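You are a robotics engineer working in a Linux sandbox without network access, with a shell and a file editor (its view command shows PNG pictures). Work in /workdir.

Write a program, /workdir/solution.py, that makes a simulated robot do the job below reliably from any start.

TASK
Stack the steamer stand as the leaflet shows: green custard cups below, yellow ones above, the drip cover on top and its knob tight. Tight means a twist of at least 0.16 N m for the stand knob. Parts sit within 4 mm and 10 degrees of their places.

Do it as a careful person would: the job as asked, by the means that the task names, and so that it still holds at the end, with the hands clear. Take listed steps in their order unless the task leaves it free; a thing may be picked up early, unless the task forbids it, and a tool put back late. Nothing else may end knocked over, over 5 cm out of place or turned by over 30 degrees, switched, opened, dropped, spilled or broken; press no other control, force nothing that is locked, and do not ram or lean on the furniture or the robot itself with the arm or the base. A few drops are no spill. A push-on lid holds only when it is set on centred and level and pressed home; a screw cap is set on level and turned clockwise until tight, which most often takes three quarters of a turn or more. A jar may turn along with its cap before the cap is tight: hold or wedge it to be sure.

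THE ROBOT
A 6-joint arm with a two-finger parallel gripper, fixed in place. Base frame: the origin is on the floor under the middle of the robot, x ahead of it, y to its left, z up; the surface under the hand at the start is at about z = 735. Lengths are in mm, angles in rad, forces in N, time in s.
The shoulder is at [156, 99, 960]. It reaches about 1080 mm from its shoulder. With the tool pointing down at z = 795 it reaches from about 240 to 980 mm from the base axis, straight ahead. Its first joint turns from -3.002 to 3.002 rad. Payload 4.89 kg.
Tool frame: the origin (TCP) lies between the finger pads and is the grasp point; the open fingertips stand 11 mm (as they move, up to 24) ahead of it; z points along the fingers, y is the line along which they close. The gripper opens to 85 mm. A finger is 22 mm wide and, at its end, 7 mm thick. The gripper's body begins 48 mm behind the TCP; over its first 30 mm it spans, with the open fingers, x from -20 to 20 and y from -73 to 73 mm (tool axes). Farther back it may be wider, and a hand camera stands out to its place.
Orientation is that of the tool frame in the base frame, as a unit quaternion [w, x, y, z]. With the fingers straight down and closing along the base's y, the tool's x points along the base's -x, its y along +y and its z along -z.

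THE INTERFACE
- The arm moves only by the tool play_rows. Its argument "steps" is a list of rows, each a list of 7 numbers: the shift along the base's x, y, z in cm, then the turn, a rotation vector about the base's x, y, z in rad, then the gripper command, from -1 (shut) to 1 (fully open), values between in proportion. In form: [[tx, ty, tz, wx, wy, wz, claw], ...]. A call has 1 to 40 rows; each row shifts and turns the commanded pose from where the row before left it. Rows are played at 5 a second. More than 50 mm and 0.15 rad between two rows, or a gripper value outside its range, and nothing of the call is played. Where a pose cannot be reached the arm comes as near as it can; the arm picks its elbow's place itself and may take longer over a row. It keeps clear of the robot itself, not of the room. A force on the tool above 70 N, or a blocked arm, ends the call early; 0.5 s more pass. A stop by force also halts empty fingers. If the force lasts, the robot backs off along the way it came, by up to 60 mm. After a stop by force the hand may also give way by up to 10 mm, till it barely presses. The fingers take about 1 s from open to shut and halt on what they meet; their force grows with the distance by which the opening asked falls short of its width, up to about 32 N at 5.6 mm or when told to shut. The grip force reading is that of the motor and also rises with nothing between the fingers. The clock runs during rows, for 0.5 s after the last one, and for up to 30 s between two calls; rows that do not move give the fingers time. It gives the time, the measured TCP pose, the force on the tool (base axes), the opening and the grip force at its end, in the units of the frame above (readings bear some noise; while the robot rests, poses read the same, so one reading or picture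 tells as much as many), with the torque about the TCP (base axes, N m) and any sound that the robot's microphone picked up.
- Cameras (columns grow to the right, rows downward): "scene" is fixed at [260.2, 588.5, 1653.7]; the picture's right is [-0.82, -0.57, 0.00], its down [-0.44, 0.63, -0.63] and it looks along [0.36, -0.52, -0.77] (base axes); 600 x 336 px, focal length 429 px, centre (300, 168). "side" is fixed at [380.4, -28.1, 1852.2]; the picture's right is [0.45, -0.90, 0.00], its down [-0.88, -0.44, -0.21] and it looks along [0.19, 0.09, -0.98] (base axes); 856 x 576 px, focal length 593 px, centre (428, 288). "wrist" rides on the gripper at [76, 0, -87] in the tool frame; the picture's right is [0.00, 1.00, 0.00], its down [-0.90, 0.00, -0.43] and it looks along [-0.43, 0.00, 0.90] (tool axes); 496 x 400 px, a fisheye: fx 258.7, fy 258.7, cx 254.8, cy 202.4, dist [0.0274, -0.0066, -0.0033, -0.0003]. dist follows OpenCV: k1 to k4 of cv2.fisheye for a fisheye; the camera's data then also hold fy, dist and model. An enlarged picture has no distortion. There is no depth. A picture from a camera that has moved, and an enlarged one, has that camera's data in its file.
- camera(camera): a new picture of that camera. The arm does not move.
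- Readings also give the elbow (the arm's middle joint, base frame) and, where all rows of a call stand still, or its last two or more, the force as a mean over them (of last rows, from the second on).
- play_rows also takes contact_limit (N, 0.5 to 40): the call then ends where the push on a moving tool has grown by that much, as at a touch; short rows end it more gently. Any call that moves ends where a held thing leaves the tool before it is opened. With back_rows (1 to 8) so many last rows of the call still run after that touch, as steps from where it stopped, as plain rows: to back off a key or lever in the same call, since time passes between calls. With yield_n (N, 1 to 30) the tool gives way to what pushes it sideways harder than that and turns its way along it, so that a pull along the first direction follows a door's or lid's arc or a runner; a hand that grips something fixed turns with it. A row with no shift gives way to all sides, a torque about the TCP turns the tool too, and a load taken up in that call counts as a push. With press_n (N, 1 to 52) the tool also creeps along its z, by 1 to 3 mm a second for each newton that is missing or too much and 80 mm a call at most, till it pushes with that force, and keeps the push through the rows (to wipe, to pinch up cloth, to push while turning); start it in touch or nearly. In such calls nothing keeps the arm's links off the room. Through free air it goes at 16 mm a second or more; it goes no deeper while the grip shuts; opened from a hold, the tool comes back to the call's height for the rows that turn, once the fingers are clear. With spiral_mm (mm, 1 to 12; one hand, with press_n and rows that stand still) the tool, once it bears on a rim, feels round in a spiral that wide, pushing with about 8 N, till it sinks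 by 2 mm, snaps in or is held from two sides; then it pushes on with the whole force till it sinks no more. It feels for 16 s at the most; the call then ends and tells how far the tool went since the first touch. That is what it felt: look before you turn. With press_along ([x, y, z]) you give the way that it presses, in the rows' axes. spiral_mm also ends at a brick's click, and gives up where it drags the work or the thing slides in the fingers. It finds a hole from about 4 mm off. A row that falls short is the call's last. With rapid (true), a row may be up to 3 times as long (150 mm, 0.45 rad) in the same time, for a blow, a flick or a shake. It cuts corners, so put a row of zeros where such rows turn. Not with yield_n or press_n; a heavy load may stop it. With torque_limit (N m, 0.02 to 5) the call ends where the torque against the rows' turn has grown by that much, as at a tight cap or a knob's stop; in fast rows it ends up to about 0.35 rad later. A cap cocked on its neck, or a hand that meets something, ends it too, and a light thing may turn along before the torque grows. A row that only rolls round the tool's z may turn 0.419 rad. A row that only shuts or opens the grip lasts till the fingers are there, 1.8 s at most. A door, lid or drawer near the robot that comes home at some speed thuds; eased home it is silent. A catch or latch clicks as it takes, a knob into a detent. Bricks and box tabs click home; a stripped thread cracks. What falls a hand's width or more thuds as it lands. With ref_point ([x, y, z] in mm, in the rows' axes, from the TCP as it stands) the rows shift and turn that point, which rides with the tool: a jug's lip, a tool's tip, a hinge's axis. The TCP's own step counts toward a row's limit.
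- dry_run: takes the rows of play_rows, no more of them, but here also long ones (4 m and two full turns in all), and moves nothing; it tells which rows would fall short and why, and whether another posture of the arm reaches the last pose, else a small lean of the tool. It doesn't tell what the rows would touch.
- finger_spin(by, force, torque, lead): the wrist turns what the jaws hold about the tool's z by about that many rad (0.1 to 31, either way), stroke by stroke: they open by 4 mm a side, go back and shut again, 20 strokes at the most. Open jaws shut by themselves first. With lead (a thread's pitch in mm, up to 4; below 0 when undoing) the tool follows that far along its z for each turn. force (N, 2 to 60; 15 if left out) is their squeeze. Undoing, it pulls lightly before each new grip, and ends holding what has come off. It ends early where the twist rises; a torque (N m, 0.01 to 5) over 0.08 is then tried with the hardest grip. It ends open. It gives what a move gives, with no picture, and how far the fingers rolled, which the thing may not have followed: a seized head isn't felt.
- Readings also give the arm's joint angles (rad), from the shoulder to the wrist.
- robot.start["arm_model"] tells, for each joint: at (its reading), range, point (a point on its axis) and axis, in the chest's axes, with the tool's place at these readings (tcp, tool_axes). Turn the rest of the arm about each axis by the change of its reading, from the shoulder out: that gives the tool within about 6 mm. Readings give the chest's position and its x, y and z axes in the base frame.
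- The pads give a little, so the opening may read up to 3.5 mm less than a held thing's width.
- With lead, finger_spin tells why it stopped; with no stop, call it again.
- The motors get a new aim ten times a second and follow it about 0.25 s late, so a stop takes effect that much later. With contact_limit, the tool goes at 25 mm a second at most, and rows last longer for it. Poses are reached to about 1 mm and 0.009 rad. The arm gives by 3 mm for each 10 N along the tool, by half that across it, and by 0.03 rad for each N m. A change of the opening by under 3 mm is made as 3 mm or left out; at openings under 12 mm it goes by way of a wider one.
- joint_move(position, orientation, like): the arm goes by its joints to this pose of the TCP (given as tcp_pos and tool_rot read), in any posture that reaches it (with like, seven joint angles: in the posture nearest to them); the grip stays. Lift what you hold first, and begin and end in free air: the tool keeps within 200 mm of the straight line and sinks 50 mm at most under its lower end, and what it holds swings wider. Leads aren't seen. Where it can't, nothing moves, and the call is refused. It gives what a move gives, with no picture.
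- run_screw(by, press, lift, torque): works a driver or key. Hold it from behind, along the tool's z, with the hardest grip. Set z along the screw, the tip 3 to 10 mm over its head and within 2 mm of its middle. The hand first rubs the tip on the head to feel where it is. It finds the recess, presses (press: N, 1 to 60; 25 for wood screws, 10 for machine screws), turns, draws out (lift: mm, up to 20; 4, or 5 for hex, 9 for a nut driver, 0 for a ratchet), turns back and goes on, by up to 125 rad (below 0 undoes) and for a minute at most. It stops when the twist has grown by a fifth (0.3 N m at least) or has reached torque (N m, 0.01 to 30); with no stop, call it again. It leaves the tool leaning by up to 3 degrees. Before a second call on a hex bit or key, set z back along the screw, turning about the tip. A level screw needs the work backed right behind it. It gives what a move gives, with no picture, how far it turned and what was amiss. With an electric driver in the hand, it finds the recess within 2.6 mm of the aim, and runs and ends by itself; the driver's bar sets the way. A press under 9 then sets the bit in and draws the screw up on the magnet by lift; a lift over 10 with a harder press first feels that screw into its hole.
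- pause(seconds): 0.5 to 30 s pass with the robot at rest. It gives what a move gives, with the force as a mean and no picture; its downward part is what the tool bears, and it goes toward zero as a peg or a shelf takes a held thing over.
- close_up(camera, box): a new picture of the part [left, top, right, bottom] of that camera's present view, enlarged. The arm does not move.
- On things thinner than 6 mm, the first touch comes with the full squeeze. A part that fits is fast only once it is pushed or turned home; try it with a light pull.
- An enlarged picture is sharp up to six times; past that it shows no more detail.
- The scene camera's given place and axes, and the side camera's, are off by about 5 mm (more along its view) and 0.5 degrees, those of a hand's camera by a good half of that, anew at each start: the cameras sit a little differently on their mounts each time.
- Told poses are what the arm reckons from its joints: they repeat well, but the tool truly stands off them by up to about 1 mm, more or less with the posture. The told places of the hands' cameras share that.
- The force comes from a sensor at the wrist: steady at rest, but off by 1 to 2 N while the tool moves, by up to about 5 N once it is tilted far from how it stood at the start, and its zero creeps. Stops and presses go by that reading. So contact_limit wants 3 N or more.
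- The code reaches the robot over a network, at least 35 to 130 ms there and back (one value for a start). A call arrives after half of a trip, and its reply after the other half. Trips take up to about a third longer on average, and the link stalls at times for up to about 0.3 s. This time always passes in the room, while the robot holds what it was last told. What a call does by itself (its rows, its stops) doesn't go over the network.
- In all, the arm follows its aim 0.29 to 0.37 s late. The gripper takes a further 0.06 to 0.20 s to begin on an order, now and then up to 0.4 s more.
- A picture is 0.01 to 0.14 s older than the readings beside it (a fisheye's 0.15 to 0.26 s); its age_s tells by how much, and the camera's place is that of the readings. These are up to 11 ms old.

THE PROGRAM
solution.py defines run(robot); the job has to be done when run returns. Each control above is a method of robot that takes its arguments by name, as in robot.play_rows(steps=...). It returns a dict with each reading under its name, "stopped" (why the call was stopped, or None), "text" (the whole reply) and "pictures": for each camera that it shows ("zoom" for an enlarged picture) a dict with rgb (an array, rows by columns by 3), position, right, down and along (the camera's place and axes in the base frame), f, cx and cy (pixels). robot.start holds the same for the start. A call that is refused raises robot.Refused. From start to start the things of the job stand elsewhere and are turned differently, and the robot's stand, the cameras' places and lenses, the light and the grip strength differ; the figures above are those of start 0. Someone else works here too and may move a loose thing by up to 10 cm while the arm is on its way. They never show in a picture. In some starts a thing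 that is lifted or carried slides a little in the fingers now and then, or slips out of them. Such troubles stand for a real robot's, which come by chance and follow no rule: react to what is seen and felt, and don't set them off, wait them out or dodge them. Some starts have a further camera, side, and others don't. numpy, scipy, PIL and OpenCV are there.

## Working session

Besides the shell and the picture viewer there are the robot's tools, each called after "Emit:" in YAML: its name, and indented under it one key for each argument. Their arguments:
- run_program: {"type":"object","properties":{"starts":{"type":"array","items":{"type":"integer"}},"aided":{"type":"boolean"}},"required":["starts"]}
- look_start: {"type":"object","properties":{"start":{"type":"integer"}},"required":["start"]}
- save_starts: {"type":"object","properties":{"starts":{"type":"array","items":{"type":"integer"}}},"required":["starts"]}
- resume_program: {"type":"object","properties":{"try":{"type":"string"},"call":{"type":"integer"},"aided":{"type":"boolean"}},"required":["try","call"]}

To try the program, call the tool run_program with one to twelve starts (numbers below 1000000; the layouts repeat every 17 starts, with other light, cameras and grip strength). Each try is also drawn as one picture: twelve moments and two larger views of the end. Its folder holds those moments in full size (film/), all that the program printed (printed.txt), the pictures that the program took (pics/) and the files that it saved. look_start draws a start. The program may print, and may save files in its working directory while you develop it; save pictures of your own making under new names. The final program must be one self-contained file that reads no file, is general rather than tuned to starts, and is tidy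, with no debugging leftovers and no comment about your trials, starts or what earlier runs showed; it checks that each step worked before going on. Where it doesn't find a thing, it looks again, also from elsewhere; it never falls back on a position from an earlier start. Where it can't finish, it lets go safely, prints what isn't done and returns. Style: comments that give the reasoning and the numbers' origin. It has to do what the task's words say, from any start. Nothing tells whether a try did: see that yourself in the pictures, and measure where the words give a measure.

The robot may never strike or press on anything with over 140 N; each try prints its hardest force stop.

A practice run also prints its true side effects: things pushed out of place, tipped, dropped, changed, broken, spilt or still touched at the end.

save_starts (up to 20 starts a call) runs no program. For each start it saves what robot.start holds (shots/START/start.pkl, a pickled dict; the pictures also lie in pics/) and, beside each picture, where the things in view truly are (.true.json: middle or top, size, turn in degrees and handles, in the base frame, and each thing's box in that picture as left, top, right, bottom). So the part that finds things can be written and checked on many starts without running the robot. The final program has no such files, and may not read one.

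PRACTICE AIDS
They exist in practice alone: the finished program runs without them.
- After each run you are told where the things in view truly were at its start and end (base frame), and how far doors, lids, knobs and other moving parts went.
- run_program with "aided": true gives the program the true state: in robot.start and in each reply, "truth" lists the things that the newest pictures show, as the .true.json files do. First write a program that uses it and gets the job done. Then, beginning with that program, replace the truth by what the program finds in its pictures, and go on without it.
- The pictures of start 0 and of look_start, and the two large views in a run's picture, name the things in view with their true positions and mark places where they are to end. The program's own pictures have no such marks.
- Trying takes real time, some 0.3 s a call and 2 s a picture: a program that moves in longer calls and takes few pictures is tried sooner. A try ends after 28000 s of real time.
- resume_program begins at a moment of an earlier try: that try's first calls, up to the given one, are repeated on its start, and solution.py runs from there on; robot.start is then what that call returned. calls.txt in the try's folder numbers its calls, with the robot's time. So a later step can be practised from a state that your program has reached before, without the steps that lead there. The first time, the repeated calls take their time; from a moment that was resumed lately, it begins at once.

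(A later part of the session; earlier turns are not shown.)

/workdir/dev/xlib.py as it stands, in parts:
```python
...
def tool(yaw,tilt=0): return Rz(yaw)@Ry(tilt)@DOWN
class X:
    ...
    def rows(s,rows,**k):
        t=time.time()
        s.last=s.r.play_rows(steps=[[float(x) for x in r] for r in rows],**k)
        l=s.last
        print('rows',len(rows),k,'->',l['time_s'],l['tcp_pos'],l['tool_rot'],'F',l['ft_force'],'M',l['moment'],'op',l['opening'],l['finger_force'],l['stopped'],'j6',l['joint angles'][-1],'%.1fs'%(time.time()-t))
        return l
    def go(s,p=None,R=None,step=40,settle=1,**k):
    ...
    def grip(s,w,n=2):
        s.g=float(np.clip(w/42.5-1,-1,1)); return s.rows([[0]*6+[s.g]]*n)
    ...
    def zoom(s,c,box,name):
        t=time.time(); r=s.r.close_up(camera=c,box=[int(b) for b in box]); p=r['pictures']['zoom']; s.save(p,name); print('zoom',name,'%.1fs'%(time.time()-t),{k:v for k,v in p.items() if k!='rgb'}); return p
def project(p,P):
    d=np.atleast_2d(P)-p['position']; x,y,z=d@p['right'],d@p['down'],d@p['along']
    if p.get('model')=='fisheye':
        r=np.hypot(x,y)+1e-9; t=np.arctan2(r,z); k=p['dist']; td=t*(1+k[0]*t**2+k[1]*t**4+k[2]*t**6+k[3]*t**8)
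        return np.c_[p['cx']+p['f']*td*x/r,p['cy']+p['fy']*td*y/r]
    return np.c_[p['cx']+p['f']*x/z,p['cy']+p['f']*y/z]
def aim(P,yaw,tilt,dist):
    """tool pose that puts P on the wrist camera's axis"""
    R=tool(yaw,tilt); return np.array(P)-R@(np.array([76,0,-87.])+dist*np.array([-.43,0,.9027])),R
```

```bash
cd /workdir; grep -v "^zoom\|^cam\|^\[\]" runs/003_start0/printed.txt | cut -c1-260 | sed -n 1,75p
cat > dev/mos.py <<'E'
import sys,cv2,numpy as np
out=sys.argv[1]; nc=int(sys.argv[2]); sc=float(sys.argv[3]); fs=sys.argv[4:]
ims=[]
W,H=int(496*sc),int(400*sc)
for f in fs:
    im=cv2.imread(f); k=min(W/im.shape[1],H/im.shape[0]); im=cv2.resize(im,None,fx=k,fy=k,interpolation=cv2.INTER_AREA)
    b=np.zeros((H,W,3),np.uint8); b[:min(H,im.shape[0]),:min(W,im.shape[1])]=im[:H,:W]
    cv2.putText(b,f.split('/')[-1][:-4],(3,14),0,0.5,(255,255,0),1); ims.append(b)
while len(ims)%nc: ims.append(ims[0]*0)
cv2.imwrite(out,np.vstack([np.hstack(ims[i:i+nc]) for i in range(0,len(ims),nc)]))
E
cd runs/003_start0; python3 ../../dev/mos.py ../../v/m.png 4 1 post0.png *_z*.png
```

```text
[{'name': 'steamer stand foot', 'centre': [419.0, 6.0, 810.0], 'size': [143.0, 143.0, 151.0], 'yaw': 3.0, 'tilt': 0, 'foot_top_z': [735.0, 885.0]}, {'name': 'short spacer', 'centre': [574.0, 12.0, 745.0], 'size': [22.0, 22.0, 20.0], 'yaw': 64.0, 'tilt': 0, 'fo
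rows 1 {} -> 0.9 [567.1, -304.8, 1025.9] [0.0, 0.0, 1.0, 0.0] F [0.1, -0.2, -0.1] M [0.02, 0.01, -0.01] op 85.1 0.1 None j6 -0.77 0.8s
   err [0.  0.  0.1]
rows 9 {} -> 3.5 [425.4, 5.6, 950.2] [0.0, 0.0, 1.0, -0.002] F [0.1, 0.4, 0.3] M [-0.02, 0.01, -0.04] op 85.1 0.2 None j6 -0.358 2.1s
   err [-0.8 -0.4  0.2]
rows 3 {} -> 4.8 [425.7, 5.3, 936.1] [0.0, 0.0, 1.0, 0.0] F [0.4, 0.5, 0.5] M [-0.07, 0.04, -0.01] op 85.1 0.0 None j6 -0.36 0.9s
   err [-0.5 -0.7  0.7]
time_s: 4.8
tcp_pos: [425.7, 5.3, 936.1]
tool_rot: [0.0, 0.0, 1.0, 0.0]
ft_force: [0.4, 0.5, 0.5]
mean force: [0.25, 0.18, 0.35]
moment: [-0.07, 0.04, -0.01]
opening: 85.1
finger_force: 0.0
joint angles: [-0.36, -0.237, 0.0, 2.328, 2.093, 1.571, -0.36]
elbow: [-31.0, 42.0, 1373.1]
joints allow a turn about the tool's z of: [3.316, -2.618]
chest position: [0.1, -0.1, 959.9]
chest axes: [[1.0, 0.0, 0.0], [0.0, 1.0, 0.0], [0.0, 0.0, 1.0]]
rows 1 {} -> 6.2 [425.3, 5.6, 950.6] [0.0, 0.0, 1.0, 0.0] F [-0.7, 0.4, -0.4] M [-0.06, -0.08, -0.03] op 85.1 0.1 None j6 -0.36 0.9s
   err [-0.9 -0.4  0.6]
rows 12 {} -> 9.4 [418.9, 13.1, 950.1] [-0.001, -0.706, 0.708, 0.0] F [-0.1, 0.4, -0.5] M [-0.08, -0.03, -0.02] op 85.1 0.0 None j6 -1.915 2.1s
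   err [-0.1 -0.1  0.1]
rows 3 {} -> 11.0 [419.1, 13.0, 935.9] [0.0, -0.706, 0.708, 0.001] F [0.3, 0.5, 0.9] M [-0.09, 0.07, 0.01] op 85.1 0.1 None j6 -1.913 1.2s
   err [ 0.1 -0.2  0.5]
rows 1 {} -> 12.4 [418.9, 13.0, 949.9] [0.0, -0.706, 0.708, 0.001] F [-0.8, 0.1, -0.3] M [-0.01, -0.09, -0.03] op 85.1 0.0 None j6 -1.913 0.7s
   err [-0.1 -0.2 -0.1]
rows 5 {} -> 14.2 [418.8, 46.0, 950.0] [-0.244, -0.663, 0.665, -0.243] F [0.5, -1.3, -1.5] M [-0.05, 0.07, -0.04] op 85.1 0.0 None j6 -1.33 1.1s
   err [-0.2  0.   0. ]
rows 4 {} -> 15.7 [418.8, 45.6, 907.7] [0.241, 0.665, -0.664, 0.244] F [0.5, -1.5, -1.0] M [0.03, 0.08, -0.06] op 85.1 0.0 None j6 -1.339 0.9s
   err [-0.2 -0.4  0.1]
rows 2 {} -> 17.5 [418.4, 45.8, 950.1] [0.241, 0.665, -0.664, 0.244] F [0.3, -1.2, -1.9] M [-0.11, 0.04, -0.04] op 85.1 0.0 None j6 -1.34 0.9s
   err [-0.6 -0.2  0.1]
rows 1 {} -> 18.5 [418.6, 59.6, 950.5] [0.209, 0.676, -0.675, 0.21] F [1.1, -1.4, -0.9] M [0.03, 0.13, -0.12] op 85.1 0.1 None j6 -1.372 0.7s
   err [-0.4 -0.3  0.5]
rows 4 {} -> 20.0 [419.3, 59.6, 887.7] [0.208, 0.676, -0.675, 0.21] F [0.4, -1.0, -0.8] M [-0.02, 0.07, -0.05] op 85.1 0.0 None j6 -1.372 1.0s
   err [ 0.3 -0.3  0.6]
rows 2 {} -> 21.7 [418.0, 59.4, 950.3] [0.208, 0.676, -0.675, 0.211] F [0.2, -1.1, -1.4] M [-0.02, 0.03, -0.04] op 85.1 0.2 None j6 -1.374 0.9s
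   err [-1.  -0.5  0.3]
rows 12 {} -> 24.8 [540.3, 184.5, 950.4] [-0.001, -0.001, 1.0, -0.002] F [-0.3, 0.2, 0.5] M [-0.04, -0.05, -0.03] op 85.1 0.1 None j6 0.103 2.5s
   err [ 0.3 -0.5  0.4]
rows 5 {} -> 26.6 [539.5, 184.4, 838.5] [0.0, -0.002, 1.0, -0.001] F [0.5, 0.8, 1.0] M [-0.1, 0.05, -0.04] op 85.1 0.1 None j6 0.101 1.4s
   err [-0.5 -0.6 -0. ]
rows 3 {} -> 28.6 [539.5, 184.5, 950.8] [0.0, -0.002, 1.0, -0.001] F [-0.5, 0.2, 0.0] M [-0.03, -0.07, -0.03] op 85.1 0.1 None j6 0.101 1.0s
   err [-0.5 -0.5  0.8]
rows 12 {} -> 31.8 [573.3, 4.2, 950.7] [-0.001, 0.707, 0.707, 0.001] F [0.3, 1.0, 0.4] M [-0.15, 0.05, 0.0] op 85.1 0.1 None j6 1.312 2.2s
   err [-0.7 -0.6  0.7]
rows 6 {} -> 33.8 [572.9, 4.3, 802.5] [0.0, 0.707, 0.708, 0.001] F [0.1, 0.8, 0.5] M [-0.13, 0.01, 0.0] op 85.1 0.0 None j6 1.312 1.6s
   err [-1.1 -0.5  0.1]
rows 4 {} -> 35.8 [573.4, 5.0, 950.3] [0.0, 0.707, 0.708, 0.001] F [0.4, 0.6, -0.1] M [-0.09, 0.04, -0.01] op 85.1 0.1 None j6 1.314 1.1s
   err [-0.6  0.2  0.3]
rows 3 {} -> 37.1 [655.1, -53.6, 950.0] [-0.002, 0.707, 0.708, 0.0] F [-0.5, 0.4, -0.3] M [-0.06, -0.08, -0.03] op 85.1 0.2 None j6 1.251 0.8s
   err [-0.9 -0.4  0. ]
rows 6 {} -> 39.1 [655.4, -53.0, 807.5] [0.0, 0.707, 0.708, 0.001] F [-0.8, 0.2, 1.1] M [-0.05, -0.12, -0.01] op 85.1 0.0 None j6 1.253 1.3s
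   err [-0.6  0.2  0.1]
rows 4 {} -> 41.1 [655.0, -53.1, 950.2] [0.0, 0.707, 0.708, 0.001] F [-0.1, 0.3, -0.6] M [-0.05, 0.0, -0.05] op 85.1 0.1 None j6 1.253 1.2s
   err [-1.   0.1  0.2]
rows 12 {} -> 44.3 [761.2, -49.9, 950.2] [-0.002, 0.0, 1.0, 0.002] F [-0.9, 0.7, -0.3] M [-0.1, -0.13, -0.04] op 85.1 0.2 None j6 -0.264 1.8s
   err [0.2 0.1 0.2]
rows 5 {} -> 46.0 [761.1, -49.4, 848.7] [-0.002, 0.001, 1.0, 0.002] F [0.1, -0.2, 0.3] M [0.03, 0.02, -0.03] op 85.1 0.0 None j6 -0.26 1.3s
   err [0.1 0.6 0.2]
rows 3 {} -> 48.1 [761.0, -49.6, 950.3] [-0.001, 0.001, 1.0, 0.001] F [-0.5, 0.4, -0.1] M [-0.08, -0.1, -0.03] op 85.1 0.1 None j6 -0.262 0.9s
   err [0.  0.4 0.3]
rows 7 {} -> 50.3 [776.7, -301.9, 950.2] [0.0, 0.001, 1.0, 0.001] F [-0.4, 0.8, -0.1] M [-0.13, -0.03, -0.03] op 85.1 0.1 None j6 -0.571 1.3s
   err [-0.5  0.1  0.2]
rows 6 {} -> 52.2 [777.1, -302.3, 807.6] [0.0, 0.001, 1.0, 0.0] F [-0.2, 0.9, 0.1] M [-0.14, -0.03, 0.0] op 85.1 0.1 None j6 -0.571 1.6s
   err [-0.1 -0.3  0.2]
rows 4 {} -> 54.3 [776.8, -301.5, 950.1] [0.0, 0.001, 1.0, 0.0] F [-0.4, 0.1, -0.3] M [-0.03, -0.07, -0.02] op 85.1 0.0 None j6 -0.571 1.3s
   err [-0.4  0.5  0.1]
rows 5 {} -> 56.0 [796.6, -301.1, 949.9] [-0.195, 0.0, 0.981, 0.0] F [-1.0, 1.0, -0.8] M [-0.1, -0.06, 0.02] op 85.1 0.1 None j6 -0.468 1.1s
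   err [-11.8   0.9  -0.1]
rows 6 {} -> 57.9 [796.0, -301.6, 792.8] [-0.195, 0.0, 0.981, 0.0] F [-1.2, 0.3, 0.4] M [-0.03, -0.16, -0.01] op 85.1 0.0 None j6 -0.469 1.7s
   err [-12.4   0.4  -0.5]
rows 4 {} -> 60.0 [797.1, -301.4, 949.9] [-0.193, 0.0, 0.981, 0.0] F [-1.3, 0.9, -0.8] M [-0.12, -0.09, 0.01] op 85.1 0.0 None j6 -0.469 1.1s
```

View /workdir/v/m.png

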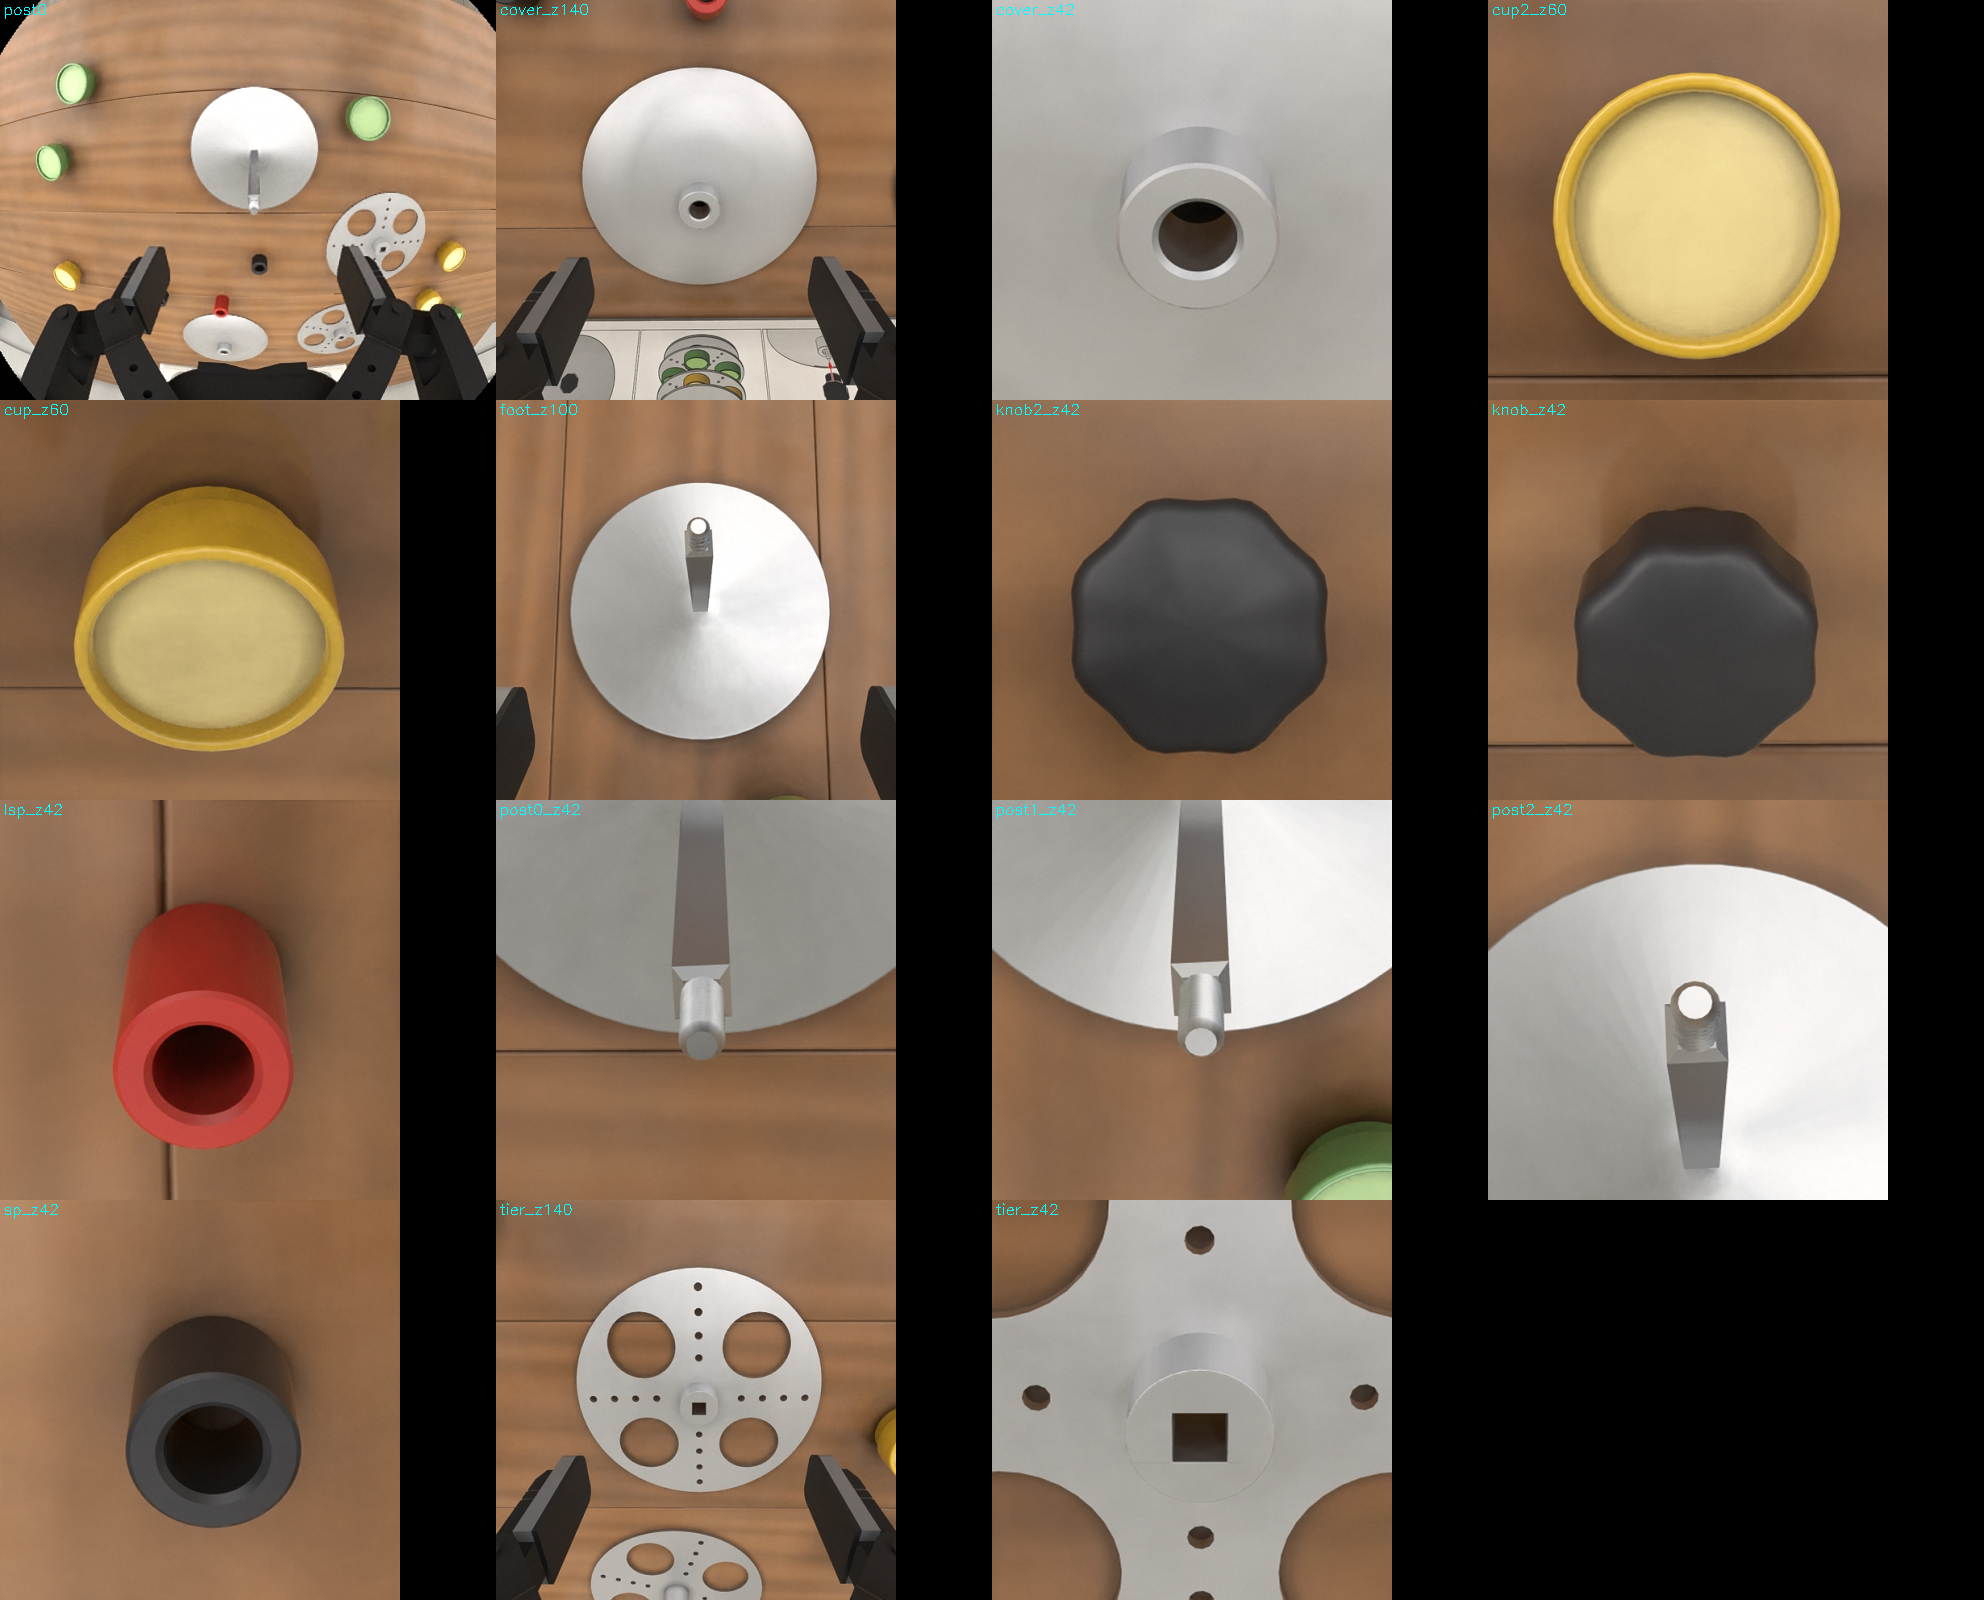

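```bash
cd /workdir; cat > /tmp/a.py <<'E'
import pickle,json,numpy as np
for s in range(17):
    d=pickle.load(open(f'shots/{s}/start.pkl','rb'))
    m=d['arm_model']; c=np.array(d['chest position']); A=np.array(d['chest axes'])
    P=np.array(m['point'])@A+c
    T={}
    for cam in d['pictures']:
        for t in json.load(open(f'shots/{s}/pics/000_{cam}.true.json'))['things']:
            T[(t['name'],tuple(t['centre']))]=t
    r=sorted((round(np.hypot(k[1][0]-P[0,0],k[1][1]-P[0,1])),k[0][:12]) for k in T)
    foot=[x for x in r if x[1].startswith('steamer')]
    L=np.linalg.norm(np.diff(np.vstack([P,np.array(m['tcp'])@A+c]),axis=0),axis=1)
    print(s,len(T),c,A[0],P[0],np.round(L),np.round(m['at'],2),r[:1],r[-2:],foot)
E
python3 /tmp/a.py; grep -n "short\|reach" runs/003_start0/printed.txt | cut -c1-300 | tail -3; python3 -c "
import pickle
d=pickle.load(open('/workdir/runs/003_start0/knob2.pkl','rb')); print(d['read']['text']); print(d['pic']['rgb'].shape)"; tail -5 runs/003_start0/calls.txt
```

```text
0 16 [ 1.000e-01 -1.000e-01  9.599e+02] [1. 0. 0.] [ 6.010e+01 -1.000e-01  9.599e+02] [138.   0. 445. 392. 127. 141. 142.] [-0.77  0.23  0.    1.61  1.84  1.57 -0.77] [(329, 'green custar')] [(771, 'stand knob'), (813, 'green custar')] [(359, 'steamer stan')]
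1 16 [-1.0e-01  1.0e-01  9.6e+02] [1.e+00 2.e-04 0.e+00] [5.99e+01 1.12e-01 9.60e+02] [138.   0. 445. 392. 127. 141. 142.] [0.7  0.16 0.   1.6  1.76 1.57 0.7 ] [(455, 'stand knob')] [(926, 'long spacer'), (962, 'yellow custa')] [(803, 'steamer stan')]
2 16 [ 1.000e-01 -0.000e+00  9.599e+02] [ 1.e+00 -4.e-04  0.e+00] [ 6.010e+01 -2.400e-02  9.599e+02] [138.   0. 445. 392. 127. 141. 142.] [-0.76 -0.15  0.    1.97  1.82  1.57 -0.76] [(371, 'green custar')] [(801, 'yellow custa'), (850, 'green custar')] [(421, 'steamer stan')]
3 16 [  0.   -0.  959.8] [1. 0. 0.] [ 60.    0.  959.8] [138.   0. 445. 392. 127. 141. 142.] [-0.13  0.02  0.    1.85  1.87  1.57 -0.13] [(422, 'yellow custa')] [(815, 'green custar'), (873, 'short spacer')] [(633, 'steamer stan')]
4 16 [ 0.000e+00 -1.000e-01  9.599e+02] [1.e+00 2.e-04 0.e+00] [ 6.000e+01 -8.800e-02  9.599e+02] [138.   0. 445. 392. 127. 141. 142.] [ 0.75 -0.19  0.    2.03  1.85  1.57  0.75] [(466, 'green custar')] [(940, 'yellow custa'), (1004, 'yellow custa')] [(831, 'steamer stan')]
5 16 [ 1.0e-01 -0.0e+00  9.6e+02] [1. 0. 0.] [ 60.1   0.  960. ] [138.   0. 445. 392. 127. 141. 142.] [ 0.92 -0.1   0.    1.87  1.77  1.57  0.92] [(487, 'green custar')] [(881, 'cup tier'), (1003, 'green custar')] [(745, 'steamer stan')]
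6 16 [0.0e+00 2.0e-01 9.6e+02] [1. 0. 0.] [6.0e+01 2.0e-01 9.6e+02] [138.   0. 445. 392. 127. 141. 142.] [-0.32  0.11  0.    1.75  1.86  1.57 -0.32] [(363, 'yellow custa')] [(803, 'green custar'), (839, 'green custar')] [(579, 'steamer stan')]
7 16 [  0.    0.  959.8] [1. 0. 0.] [ 60.    0.  959.8] [138.   0. 445. 392. 127. 141. 142.] [-0.38  0.    0.    1.8   1.8   1.57 -0.38] [(406, 'stand knob')] [(856, 'yellow custa'), (876, 'yellow custa')] [(477, 'steamer stan')]
8 16 [-2.0e-01  0.0e+00  9.6e+02] [1.e+00 2.e-04 0.e+00] [5.98e+01 1.20e-02 9.60e+02] [138.   0. 445. 392. 127. 141. 142.] [-0.1  -0.06  0.    1.82  1.76  1.57 -0.1 ] [(371, 'long spacer')] [(817, 'stand knob'), (908, 'green custar')] [(663, 'steamer stan')]
9 16 [-1.000e-01 -0.000e+00  9.601e+02] [1.e+00 2.e-04 0.e+00] [5.990e+01 1.200e-02 9.601e+02] [138.   0. 445. 392. 127. 141. 142.] [1.38 0.21 0.   1.48 1.69 1.57 1.38] [(457, 'green custar')] [(840, 'green custar'), (944, 'yellow custa')] [(756, 'steamer stan')]
10 16 [-1.000e-01 -1.000e-01  9.599e+02] [1. 0. 0.] [ 5.990e+01 -1.000e-01  9.599e+02] [138.   0. 445. 392. 127. 141. 142.] [1.07 0.1  0.   1.88 1.98 1.57 1.07] [(441, 'cup tier')] [(902, 'short spacer'), (973, 'yellow custa')] [(681, 'steamer stan')]
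11 16 [2.0e-01 1.0e-01 9.6e+02] [1. 0. 0.] [6.02e+01 1.00e-01 9.60e+02] [138.   0. 445. 392. 127. 141. 142.] [-0.65 -0.27  0.    2.2   1.93  1.57 -0.65] [(369, 'cup tier')] [(831, 'green custar'), (844, 'yellow custa')] [(426, 'steamer stan')]
12 16 [-1.0e-01 -1.0e-01  9.6e+02] [1.e+00 2.e-04 0.e+00] [ 5.99e+01 -8.80e-02  9.60e+02] [138.   0. 445. 392. 127. 141. 142.] [-0.25  0.22  0.    1.63  1.85  1.57 -0.25] [(488, 'cup tier')] [(892, 'short spacer'), (985, 'drip cover')] [(787, 'steamer stan')]
13 16 [-1.000e-01 -0.000e+00  9.602e+02] [1. 0. 0.] [ 59.9   0.  960.2] [138.   0. 445. 392. 127. 141. 142.] [-1.65 -0.03  0.    1.79  1.76  1.57 -1.65] [(459, 'yellow custa')] [(929, 'yellow custa'), (940, 'short spacer')] [(555, 'steamer stan')]
14 16 [0.000e+00 2.000e-01 9.599e+02] [1.e+00 2.e-04 0.e+00] [6.000e+01 2.120e-01 9.599e+02] [138.   0. 445. 392. 127. 142. 142.] [1.18 0.14 0.   1.85 1.99 1.57 1.18] [(393, 'green custar')] [(841, 'green custar'), (931, 'yellow custa')] [(562, 'steamer stan')]
15 16 [-2.000e-01 -0.000e+00  9.599e+02] [ 1.e+00 -4.e-04  0.e+00] [ 5.980e+01 -2.400e-02  9.599e+02] [138.   0. 445. 392. 127. 141. 142.] [-0.78 -0.24  0.    2.02  1.77  1.57 -0.78] [(348, 'cup tier')] [(888, 'yellow custa'), (892, 'short spacer')] [(576, 'steamer stan')]
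16 16 [1.0e-01 0.0e+00 9.6e+02] [1. 0. 0.] [ 60.1   0.  960. ] [138.   0. 445. 392. 127. 141. 142.] [1.27 0.31 0.   1.45 1.75 1.57 1.27] [(404, 'cup tier')] [(826, 'yellow custa'), (953, 'green custar')] [(579, 'steamer stan')]
1:[{'name': 'steamer stand foot', 'centre': [419.0, 6.0, 810.0], 'size': [143.0, 143.0, 151.0], 'yaw': 3.0, 'tilt': 0, 'foot_top_z': [735.0, 885.0]}, {'name': 'short spacer', 'centre': [574.0, 12.0, 745.0], 'size': [22.0, 22.0, 20.0], 'yaw': 64.0, 'tilt': 0, 'foot_top_z': [735.0, 755.0]}, {'name': '
time_s: 57.9
tcp_pos: [796.0, -301.6, 792.8]
tool_rot: [-0.195, 0.0, 0.981, 0.0]
ft_force: [-1.2, 0.3, 0.4]
mean force: [-0.71, 0.38, -0.28]
moment: [-0.03, -0.16, -0.01]
opening: 85.1
finger_force: 0.0
joint angles: [-0.501, 1.176, 0.0, 0.579, 1.408, 1.756, -0.469]
elbow: [407.1, -183.0, 1122.9]
joints allow a turn about the tool's z of: [3.491, -2.443]
chest position: [0.1, -0.1, 959.9]
chest axes: [[1.0, 0.0, 0.0], [0.0, 1.0, 0.0], [0.0, 0.0, 1.0]]
(400, 496, 3)
58 66.0 s play_rows
59 67.7 s play_rows
60 69.7 s play_rows
61 69.8 s camera
62 70.0 s close_up
```

```bash
cd /workdir; cat > dev/e2.py <<'E'
def run(robot):
    x=X(robot)
    x.go([500,-150,900],tool(0))
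    for w in (85,60,48,32,22):
        x.go([500,-150,768]); x.grip(w,3)
        x.go([500,-150,738],step=2,settle=0,contact_limit=4)
        x.rows([[0]*6+[x.g]]*3)
        print('TOUCH',w,x.last['opening'],x.last['tcp_pos'][2]-735,x.last['mean force'])
    x.go([500,-150,800])
    x.cam('wrist','f22')
    for c in ('scene','side'):
        p=x.cam(c,c+'_h'); u,v=project(p,x.p+[-20,0,60])[0]; h=60 if c=='scene' else 80
        x.zoom(c,[u-h*1.7,v-h,u+h*1.7,v+h],c+'_hz')
    x.go([500,-150,800],tool(-np.pi/2+0.96))
    p=x.cam('scene','scene_h2'); u,v=project(p,x.p+[-20,0,80])[0]; h=60
    x.zoom('scene',[u-h*1.7,v-h,u+h*1.7,v+h],'scene_hz2')
    print(robot.dry_run(steps=[[60,0,0,0,0,0,0]]))
    print(robot.dry_run(steps=[[0,0,0,0,0,3,0],[0,0,0,0,0,3,0]]))
    print(robot.dry_run(steps=[[5,0,0,0,0,0,0]]))
    # side views of the parts
    x.grip(85)
    def shot(P,yaw,tilt,dist,name,half=(42,)):
        p,R=aim(P,yaw,tilt,dist)
        x.go([x.p[0],x.p[1],max(x.p[2],950)],settle=0)
        x.go([p[0],p[1],max(p[2],950)],R,settle=0)
        l=x.go(p,R,settle=2)
        w=x.cam('wrist',name)
        u,v=project(w,P)[0]
        for h in half: x.zoom('wrist',[u-h,v-h*.8,u+h,v+h*.8],name+'_z%d'%h)
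    shot([615,-317,750],0,-0.8,260,'cupside',(42,))
    shot([770,-302,750],0.0,-0.8,260,'knobside',(42,))
    shot([771,-50,750],0.0,-0.7,300,'coverside',(42,90))
    shot([550,185,745],0.3,-0.7,300,'tierside',(42,90))
    shot([419,6,800],-1.4,-0.9,330,'footside',(90,))
    w=x.cam('wrist','tmp')
    for nm,P in (('a',[419,6,870]),('b',[419,6,745])):
        u,v=project(w,P)[0]; x.zoom('wrist',[u-42,v-42,u+42,v+42],'footside_z'+nm)
E
cat dev/xlib.py dev/e2.py > solution.py
```

```text
(no output)
```

Emit:
run_program:
  starts: [0]
  aided: true

```text
start 0: the program ran to its end; ended at 74 s after 64 calls; force stops 0; side effects: none; picture: runs/004_start0/film.png
truly, at the start (base frame, mm): steamer stand foot middle [419.0, 6.0, 810.0], turned 3.0 degrees; short spacer middle [574.0, 12.0, 745.0], turned 64.0 degrees; cup tier middle [550.0, 185.0, 744.0], turned -90.0 degrees; green custard cup middle [751.0, 429.0, 750.0], turned 85.0 degrees; green custard cup middle [374.0, 128.0, 750.0], turned 171.0 degrees; green custard cup middle [322.0, -200.0, 750.0], turned 66.0 degrees; green custard cup middle [414.0, -261.0, 750.0], turned 9.0 degrees; long spacer middle [656.0, -46.0, 750.0], turned -2.0 degrees; cup tier middle [752.0, 164.0, 744.0], turned -19.0 degrees; yellow custard cup middle [681.0, 326.0, 750.0], turned -10.0 degrees; yellow custard cup middle [574.0, 328.0, 750.0], turned -179.0 degrees; yellow custard cup middle [668.0, -217.0, 750.0], turned -106.0 degrees; yellow custard cup middle [615.0, -317.0, 750.0], turned 46.0 degrees; short spacer middle [650.0, -145.0, 745.0], turned -53.0 degrees; drip cover middle [771.0, -50.0, 750.0], turned -173.0 degrees; stand knob middle [770.0, -302.0, 749.0], turned 90.0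 degrees
truly, at the end (base frame, mm): steamer stand foot middle [419.0, 6.0, 810.0], turned 3.0 degrees; short spacer middle [574.0, 12.0, 745.0], turned 64.0 degrees; cup tier middle [550.0, 185.0, 744.0], turned -90.0 degrees; green custard cup middle [751.0, 429.0, 750.0], turned 85.0 degrees; green custard cup middle [374.0, 128.0, 750.0], turned 171.0 degrees; green custard cup middle [322.0, -200.0, 750.0], turned 66.0 degrees; green custard cup middle [414.0, -261.0, 750.0], turned 9.0 degrees; long spacer middle [656.0, -46.0, 750.0], turned -2.0 degrees; cup tier middle [752.0, 164.0, 744.0], turned -19.0 degrees; yellow custard cup middle [681.0, 326.0, 750.0], turned -10.0 degrees; yellow custard cup middle [574.0, 328.0, 750.0], turned -179.0 degrees; yellow custard cup middle [668.0, -217.0, 750.0], turned -106.0 degrees; yellow custard cup middle [615.0, -317.0, 750.0], turned 46.0 degrees; short spacer middle [650.0, -145.0, 745.0], turned -53.0 degrees; drip cover middle [771.0, -50.0, 750.0], turned -173.0 degrees; stand knob middle [770.0, -302.0, 749.0], turned 90.0 degrees
3.1, 'cy': 248.9, 'age_s': 0.156}
rows 3 {} -> 62.4 [611.6, -48.9, 949.5] [0.344, 0.0, 0.939, 0.0] F [1.1, 0.4, -0.6] M [-0.07, 0.03, -0.02] op 85.1 0.0 None j6 -0.365 1.0s
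   err [-0.4  1.1 -0.5]
rows 8 {} -> 64.7 [420.5, 118.8, 949.6] [0.339, -0.126, 0.931, 0.043] F [1.1, -0.5, 0.2] M [0.05, 0.14, 0.1] op 85.1 0.0 None j6 -0.442 1.4s
   err [ 22.4 -19.2  -0.4]
rows 5 {} -> 65.7 [420.8, 118.6, 949.8] [0.339, -0.127, 0.931, 0.044] F [0.7, -0.5, 0.5] M [0.04, 0.11, 0.1] op 85.1 0.0 None j6 -0.442 0.9s
   err [ 22.7 -19.4  98.4]
cam tierside 1.3s ['stopped', 'text', 'taken', 'truth', 'pictures']
zoom tierside_z42 1.2s {'position': array([309.9,  90.1, 967.5]), 'right': array([-0.266 ,  0.9639, -0.0041]), 'down': array([0.3995, 0.1141, 0.9096]), 'along': array([ 0.8772,  0.2403, -0.4156]), 'f': 1421.3, 'cx': 121.1, 'cy': 681.3, 'age_s': 0.173}
zoom tierside_z90 0.9s {'position': array([309.9,  90.1, 967.5]), 'right': array([-0.266 ,  0.9639, -0.0041]), 'down': array([0.3995, 0.1141, 0.9096]), 'along': array([ 0.8772,  0.2403, -0.4156]), 'f': 608.5, 'cx': 184.4, 'cy': 455.8, 'age_s': 0.18}
rows 3 {} -> 67.8 [420.5, 119.3, 1048.6] [0.338, -0.127, 0.931, 0.044] F [0.7, 0.1, -0.1] M [-0.03, 0.02, 0.03] op 85.1 0.0 None j6 -0.44 0.9s
   err [ 22.4 -18.7  98.6]
rows 13 {} -> 71.1 [406.1, 190.0, 1048.7] [0.331, 0.592, 0.679, -0.283] F [1.2, -2.2, -1.7] M [-0.07, 0.08, -0.09] op 85.1 0.1 None j6 2.241 2.2s
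   err [ 22.1 -19.2  98.7]
rows 4 {} -> 72.6 [406.0, 190.8, 977.9] [0.332, 0.591, 0.679, -0.283] F [0.6, -2.2, -0.9] M [0.04, 0.05, -0.02] op 85.1 0.1 None j6 2.243 1.1s
   err [ 22.  -18.4  98.4]
cam footside 1.1s ['stopped', 'text', 'taken', 'truth', 'pictures']
zoom footside_z90 1.0s {'position': array([391.4, 305.5, 972.2]), 'right': array([0.9898, 0.1424, 0.0085]), 'down': array([ 0.0235, -0.2213,  0.975 ]), 'along': array([ 0.1407, -0.9648, -0.2223]), 'f': 608.5, 'cx': 286.1, 'cy': 462.3, 'age_s': 0.166}
cam tmp 1.0s ['stopped', 'text', 'taken', 'truth', 'pictures']
zoom footside_za 1.0s {'position': array([391.4, 305.5, 972.3]), 'right': array([0.9898, 0.1425, 0.0085]), 'down': array([ 0.0234, -0.2212,  0.975 ]), 'along': array([ 0.1408, -0.9648, -0.2223]), 'f': 1478.1, 'cx': 330.7, 'cy': 411.4, 'age_s': 0.157}
zoom footside_zb 1.0s {'position': array([391.4, 305.5, 972.3]), 'right': array([0.9898, 0.1425, 0.0086]), 'down': array([ 0.0234, -0.2212,  0.975 ]), 'along': array([ 0.1408, -0.9648, -0.2223]), 'f': 1235.1, 'cx': 318.6, 'cy': 830.0, 'age_s': 0.174}
```

```bash
cd /workdir/runs/004_start0; grep  "TOUCH\|^{" printed.txt | cut -c1-700; grep -A14 -m1 "contact_limit" printed.txt | cut -c1-250; python3 -c "
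import pickle
d=pickle.load(open('tierside.pkl','rb')); print(d['read']['text'])"; python3 ../../dev/mos.py ../../v/m.png 4 1 f22.png *_hz*.png *side_z*.png
```

```text
TOUCH 85 85.1 10.700000000000045 [0.16, 0.82, 0.49]
TOUCH 60 60.5 18.5 [-0.11, 0.67, 0.82]
TOUCH 48 48.3 21.299999999999955 [-0.49, 1.06, 0.27]
TOUCH 32 32.4 23.299999999999955 [-0.27, 0.17, 0.5]
TOUCH 22 22.3 24.200000000000045 [-0.36, 0.05, 0.37]
{'stopped': None, 'text': 'would fall short: row 1 (row 1: joint 3 at its end (1 is at the shoulder); short by 129.0 mm and 0.0 rad; no clear posture reaches the last pose from here)', 'would fall short': 'row 1 (row 1: joint 3 at its end (1 is at the shoulder); short by 129.0 mm and 0.0 rad; no clear posture reaches the last pose from here)', 'truth': [{'name': 'steamer stand foot', 'centre': [419.0, 6.0, 810.0], 'size': [143.0, 143.0, 151.0], 'yaw': 3.0, 'tilt': 0, 'foot_top_z': [735.0, 885.0]}, {'name': 'short spacer', 'centre': [574.0, 12.0, 745.0], 'size': [22.0, 22.0, 20.0], 'yaw': 64.0, 'tilt': 0, 'foot_top_z': [735.0, 755.0]}, {'name': 'cup tier', 'centre': [550.0, 185.0, 744.0], 'si
{'stopped': None, 'text': 'would fall short: row 2 (row 2: joint 6 at its end (1 is at the shoulder); short by 1.0 mm and 2.932 rad; another posture of the arm reaches the last pose)', 'would fall short': 'row 2 (row 2: joint 6 at its end (1 is at the shoulder); short by 1.0 mm and 2.932 rad; another posture of the arm reaches the last pose)', 'truth': [{'name': 'steamer stand foot', 'centre': [419.0, 6.0, 810.0], 'size': [143.0, 143.0, 151.0], 'yaw': 3.0, 'tilt': 0, 'foot_top_z': [735.0, 885.0]}, {'name': 'short spacer', 'centre': [574.0, 12.0, 745.0], 'size': [22.0, 22.0, 20.0], 'yaw': 64.0, 'tilt': 0, 'foot_top_z': [735.0, 755.0]}, {'name': 'cup tier', 'centre': [550.0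, 185.0, 744.0], 'si
{'stopped': None, 'text': 'every row is in reach', 'every row is in reach': '', 'truth': [{'name': 'steamer stand foot', 'centre': [419.0, 6.0, 810.0], 'size': [143.0, 143.0, 151.0], 'yaw': 3.0, 'tilt': 0, 'foot_top_z': [735.0, 885.0]}, {'name': 'short spacer', 'centre': [574.0, 12.0, 745.0], 'size': [22.0, 22.0, 20.0], 'yaw': 64.0, 'tilt': 0, 'foot_top_z': [735.0, 755.0]}, {'name': 'cup tier', 'centre': [550.0, 185.0, 744.0], 'size': [160.0, 160.0, 18.0], 'yaw': -90.0, 'tilt': 0, 'foot_top_z': [735.0, 753.0]}, {'name': 'green custard cup', 'centre': [751.0, 429.0, 750.0], 'size': [48.0, 48.0, 30.0], 'yaw': 85.0, 'tilt': 0, 'foot_top_z': [735.0, 765.0]}, {'name': 'green custard cup', 'centre
rows 15 {'contact_limit': 4} -> 8.5 [500.0, -150.4, 745.6] [0.0, 0.0, 1.0, 0.0] F [-0.1, 0.9, 0.8] M [-0.11, -0.01, 0.01] op 85.1 0.3 stopped in row 13: the force on the tool changed by as much as was asked; the commanded pose now lies on the row's l
   err [ 0.  -0.4  7.6]
time_s: 8.5
tcp_pos: [500.0, -150.4, 745.6]
tool_rot: [0.0, 0.0, 1.0, 0.0]
ft_force: [-0.1, 0.9, 0.8]
moment: [-0.11, -0.01, 0.01]
opening: 85.1
finger_force: 0.3
joint angles: [-0.621, 0.442, 0.0, 2.269, 2.71, 1.571, -0.621]
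elbow: [211.9, -100.1, 1343.8]
joints allow a turn about the tool's z of: [3.665, -2.443]
chest position: [0.1, -0.1, 959.9]
chest axes: [[1.0, 0.0, 0.0], [0.0, 1.0, 0.0], [0.0, 0.0, 1.0]]
stopped in row 13: the force on the tool changed by as much as was asked; the commanded pose now lies on the row's line, as far along as the tool got
time_s: 65.7
tcp_pos: [420.8, 118.6, 949.8]
tool_rot: [0.339, -0.127, 0.931, 0.044]
ft_force: [0.7, -0.5, 0.5]
moment: [0.04, 0.11, 0.1]
opening: 85.1
finger_force: 0.0
joint angles: [-0.283, -0.469, 0.0, 2.773, 2.925, 1.232, -0.442]
elbow: [-123.0, 60.1, 1339.2]
out of reach, approached as far as the arm can: row 1 (row 1: the arm would meet the robot's body; short by 33.0 mm and 0.0 rad)
joints allow a turn about the tool's z of: [3.491, -2.618]
chest position: [0.1, -0.1, 959.9]
chest axes: [[1.0, 0.0, 0.0], [0.0, 1.0, 0.0], [0.0, 0.0, 1.0]]
```

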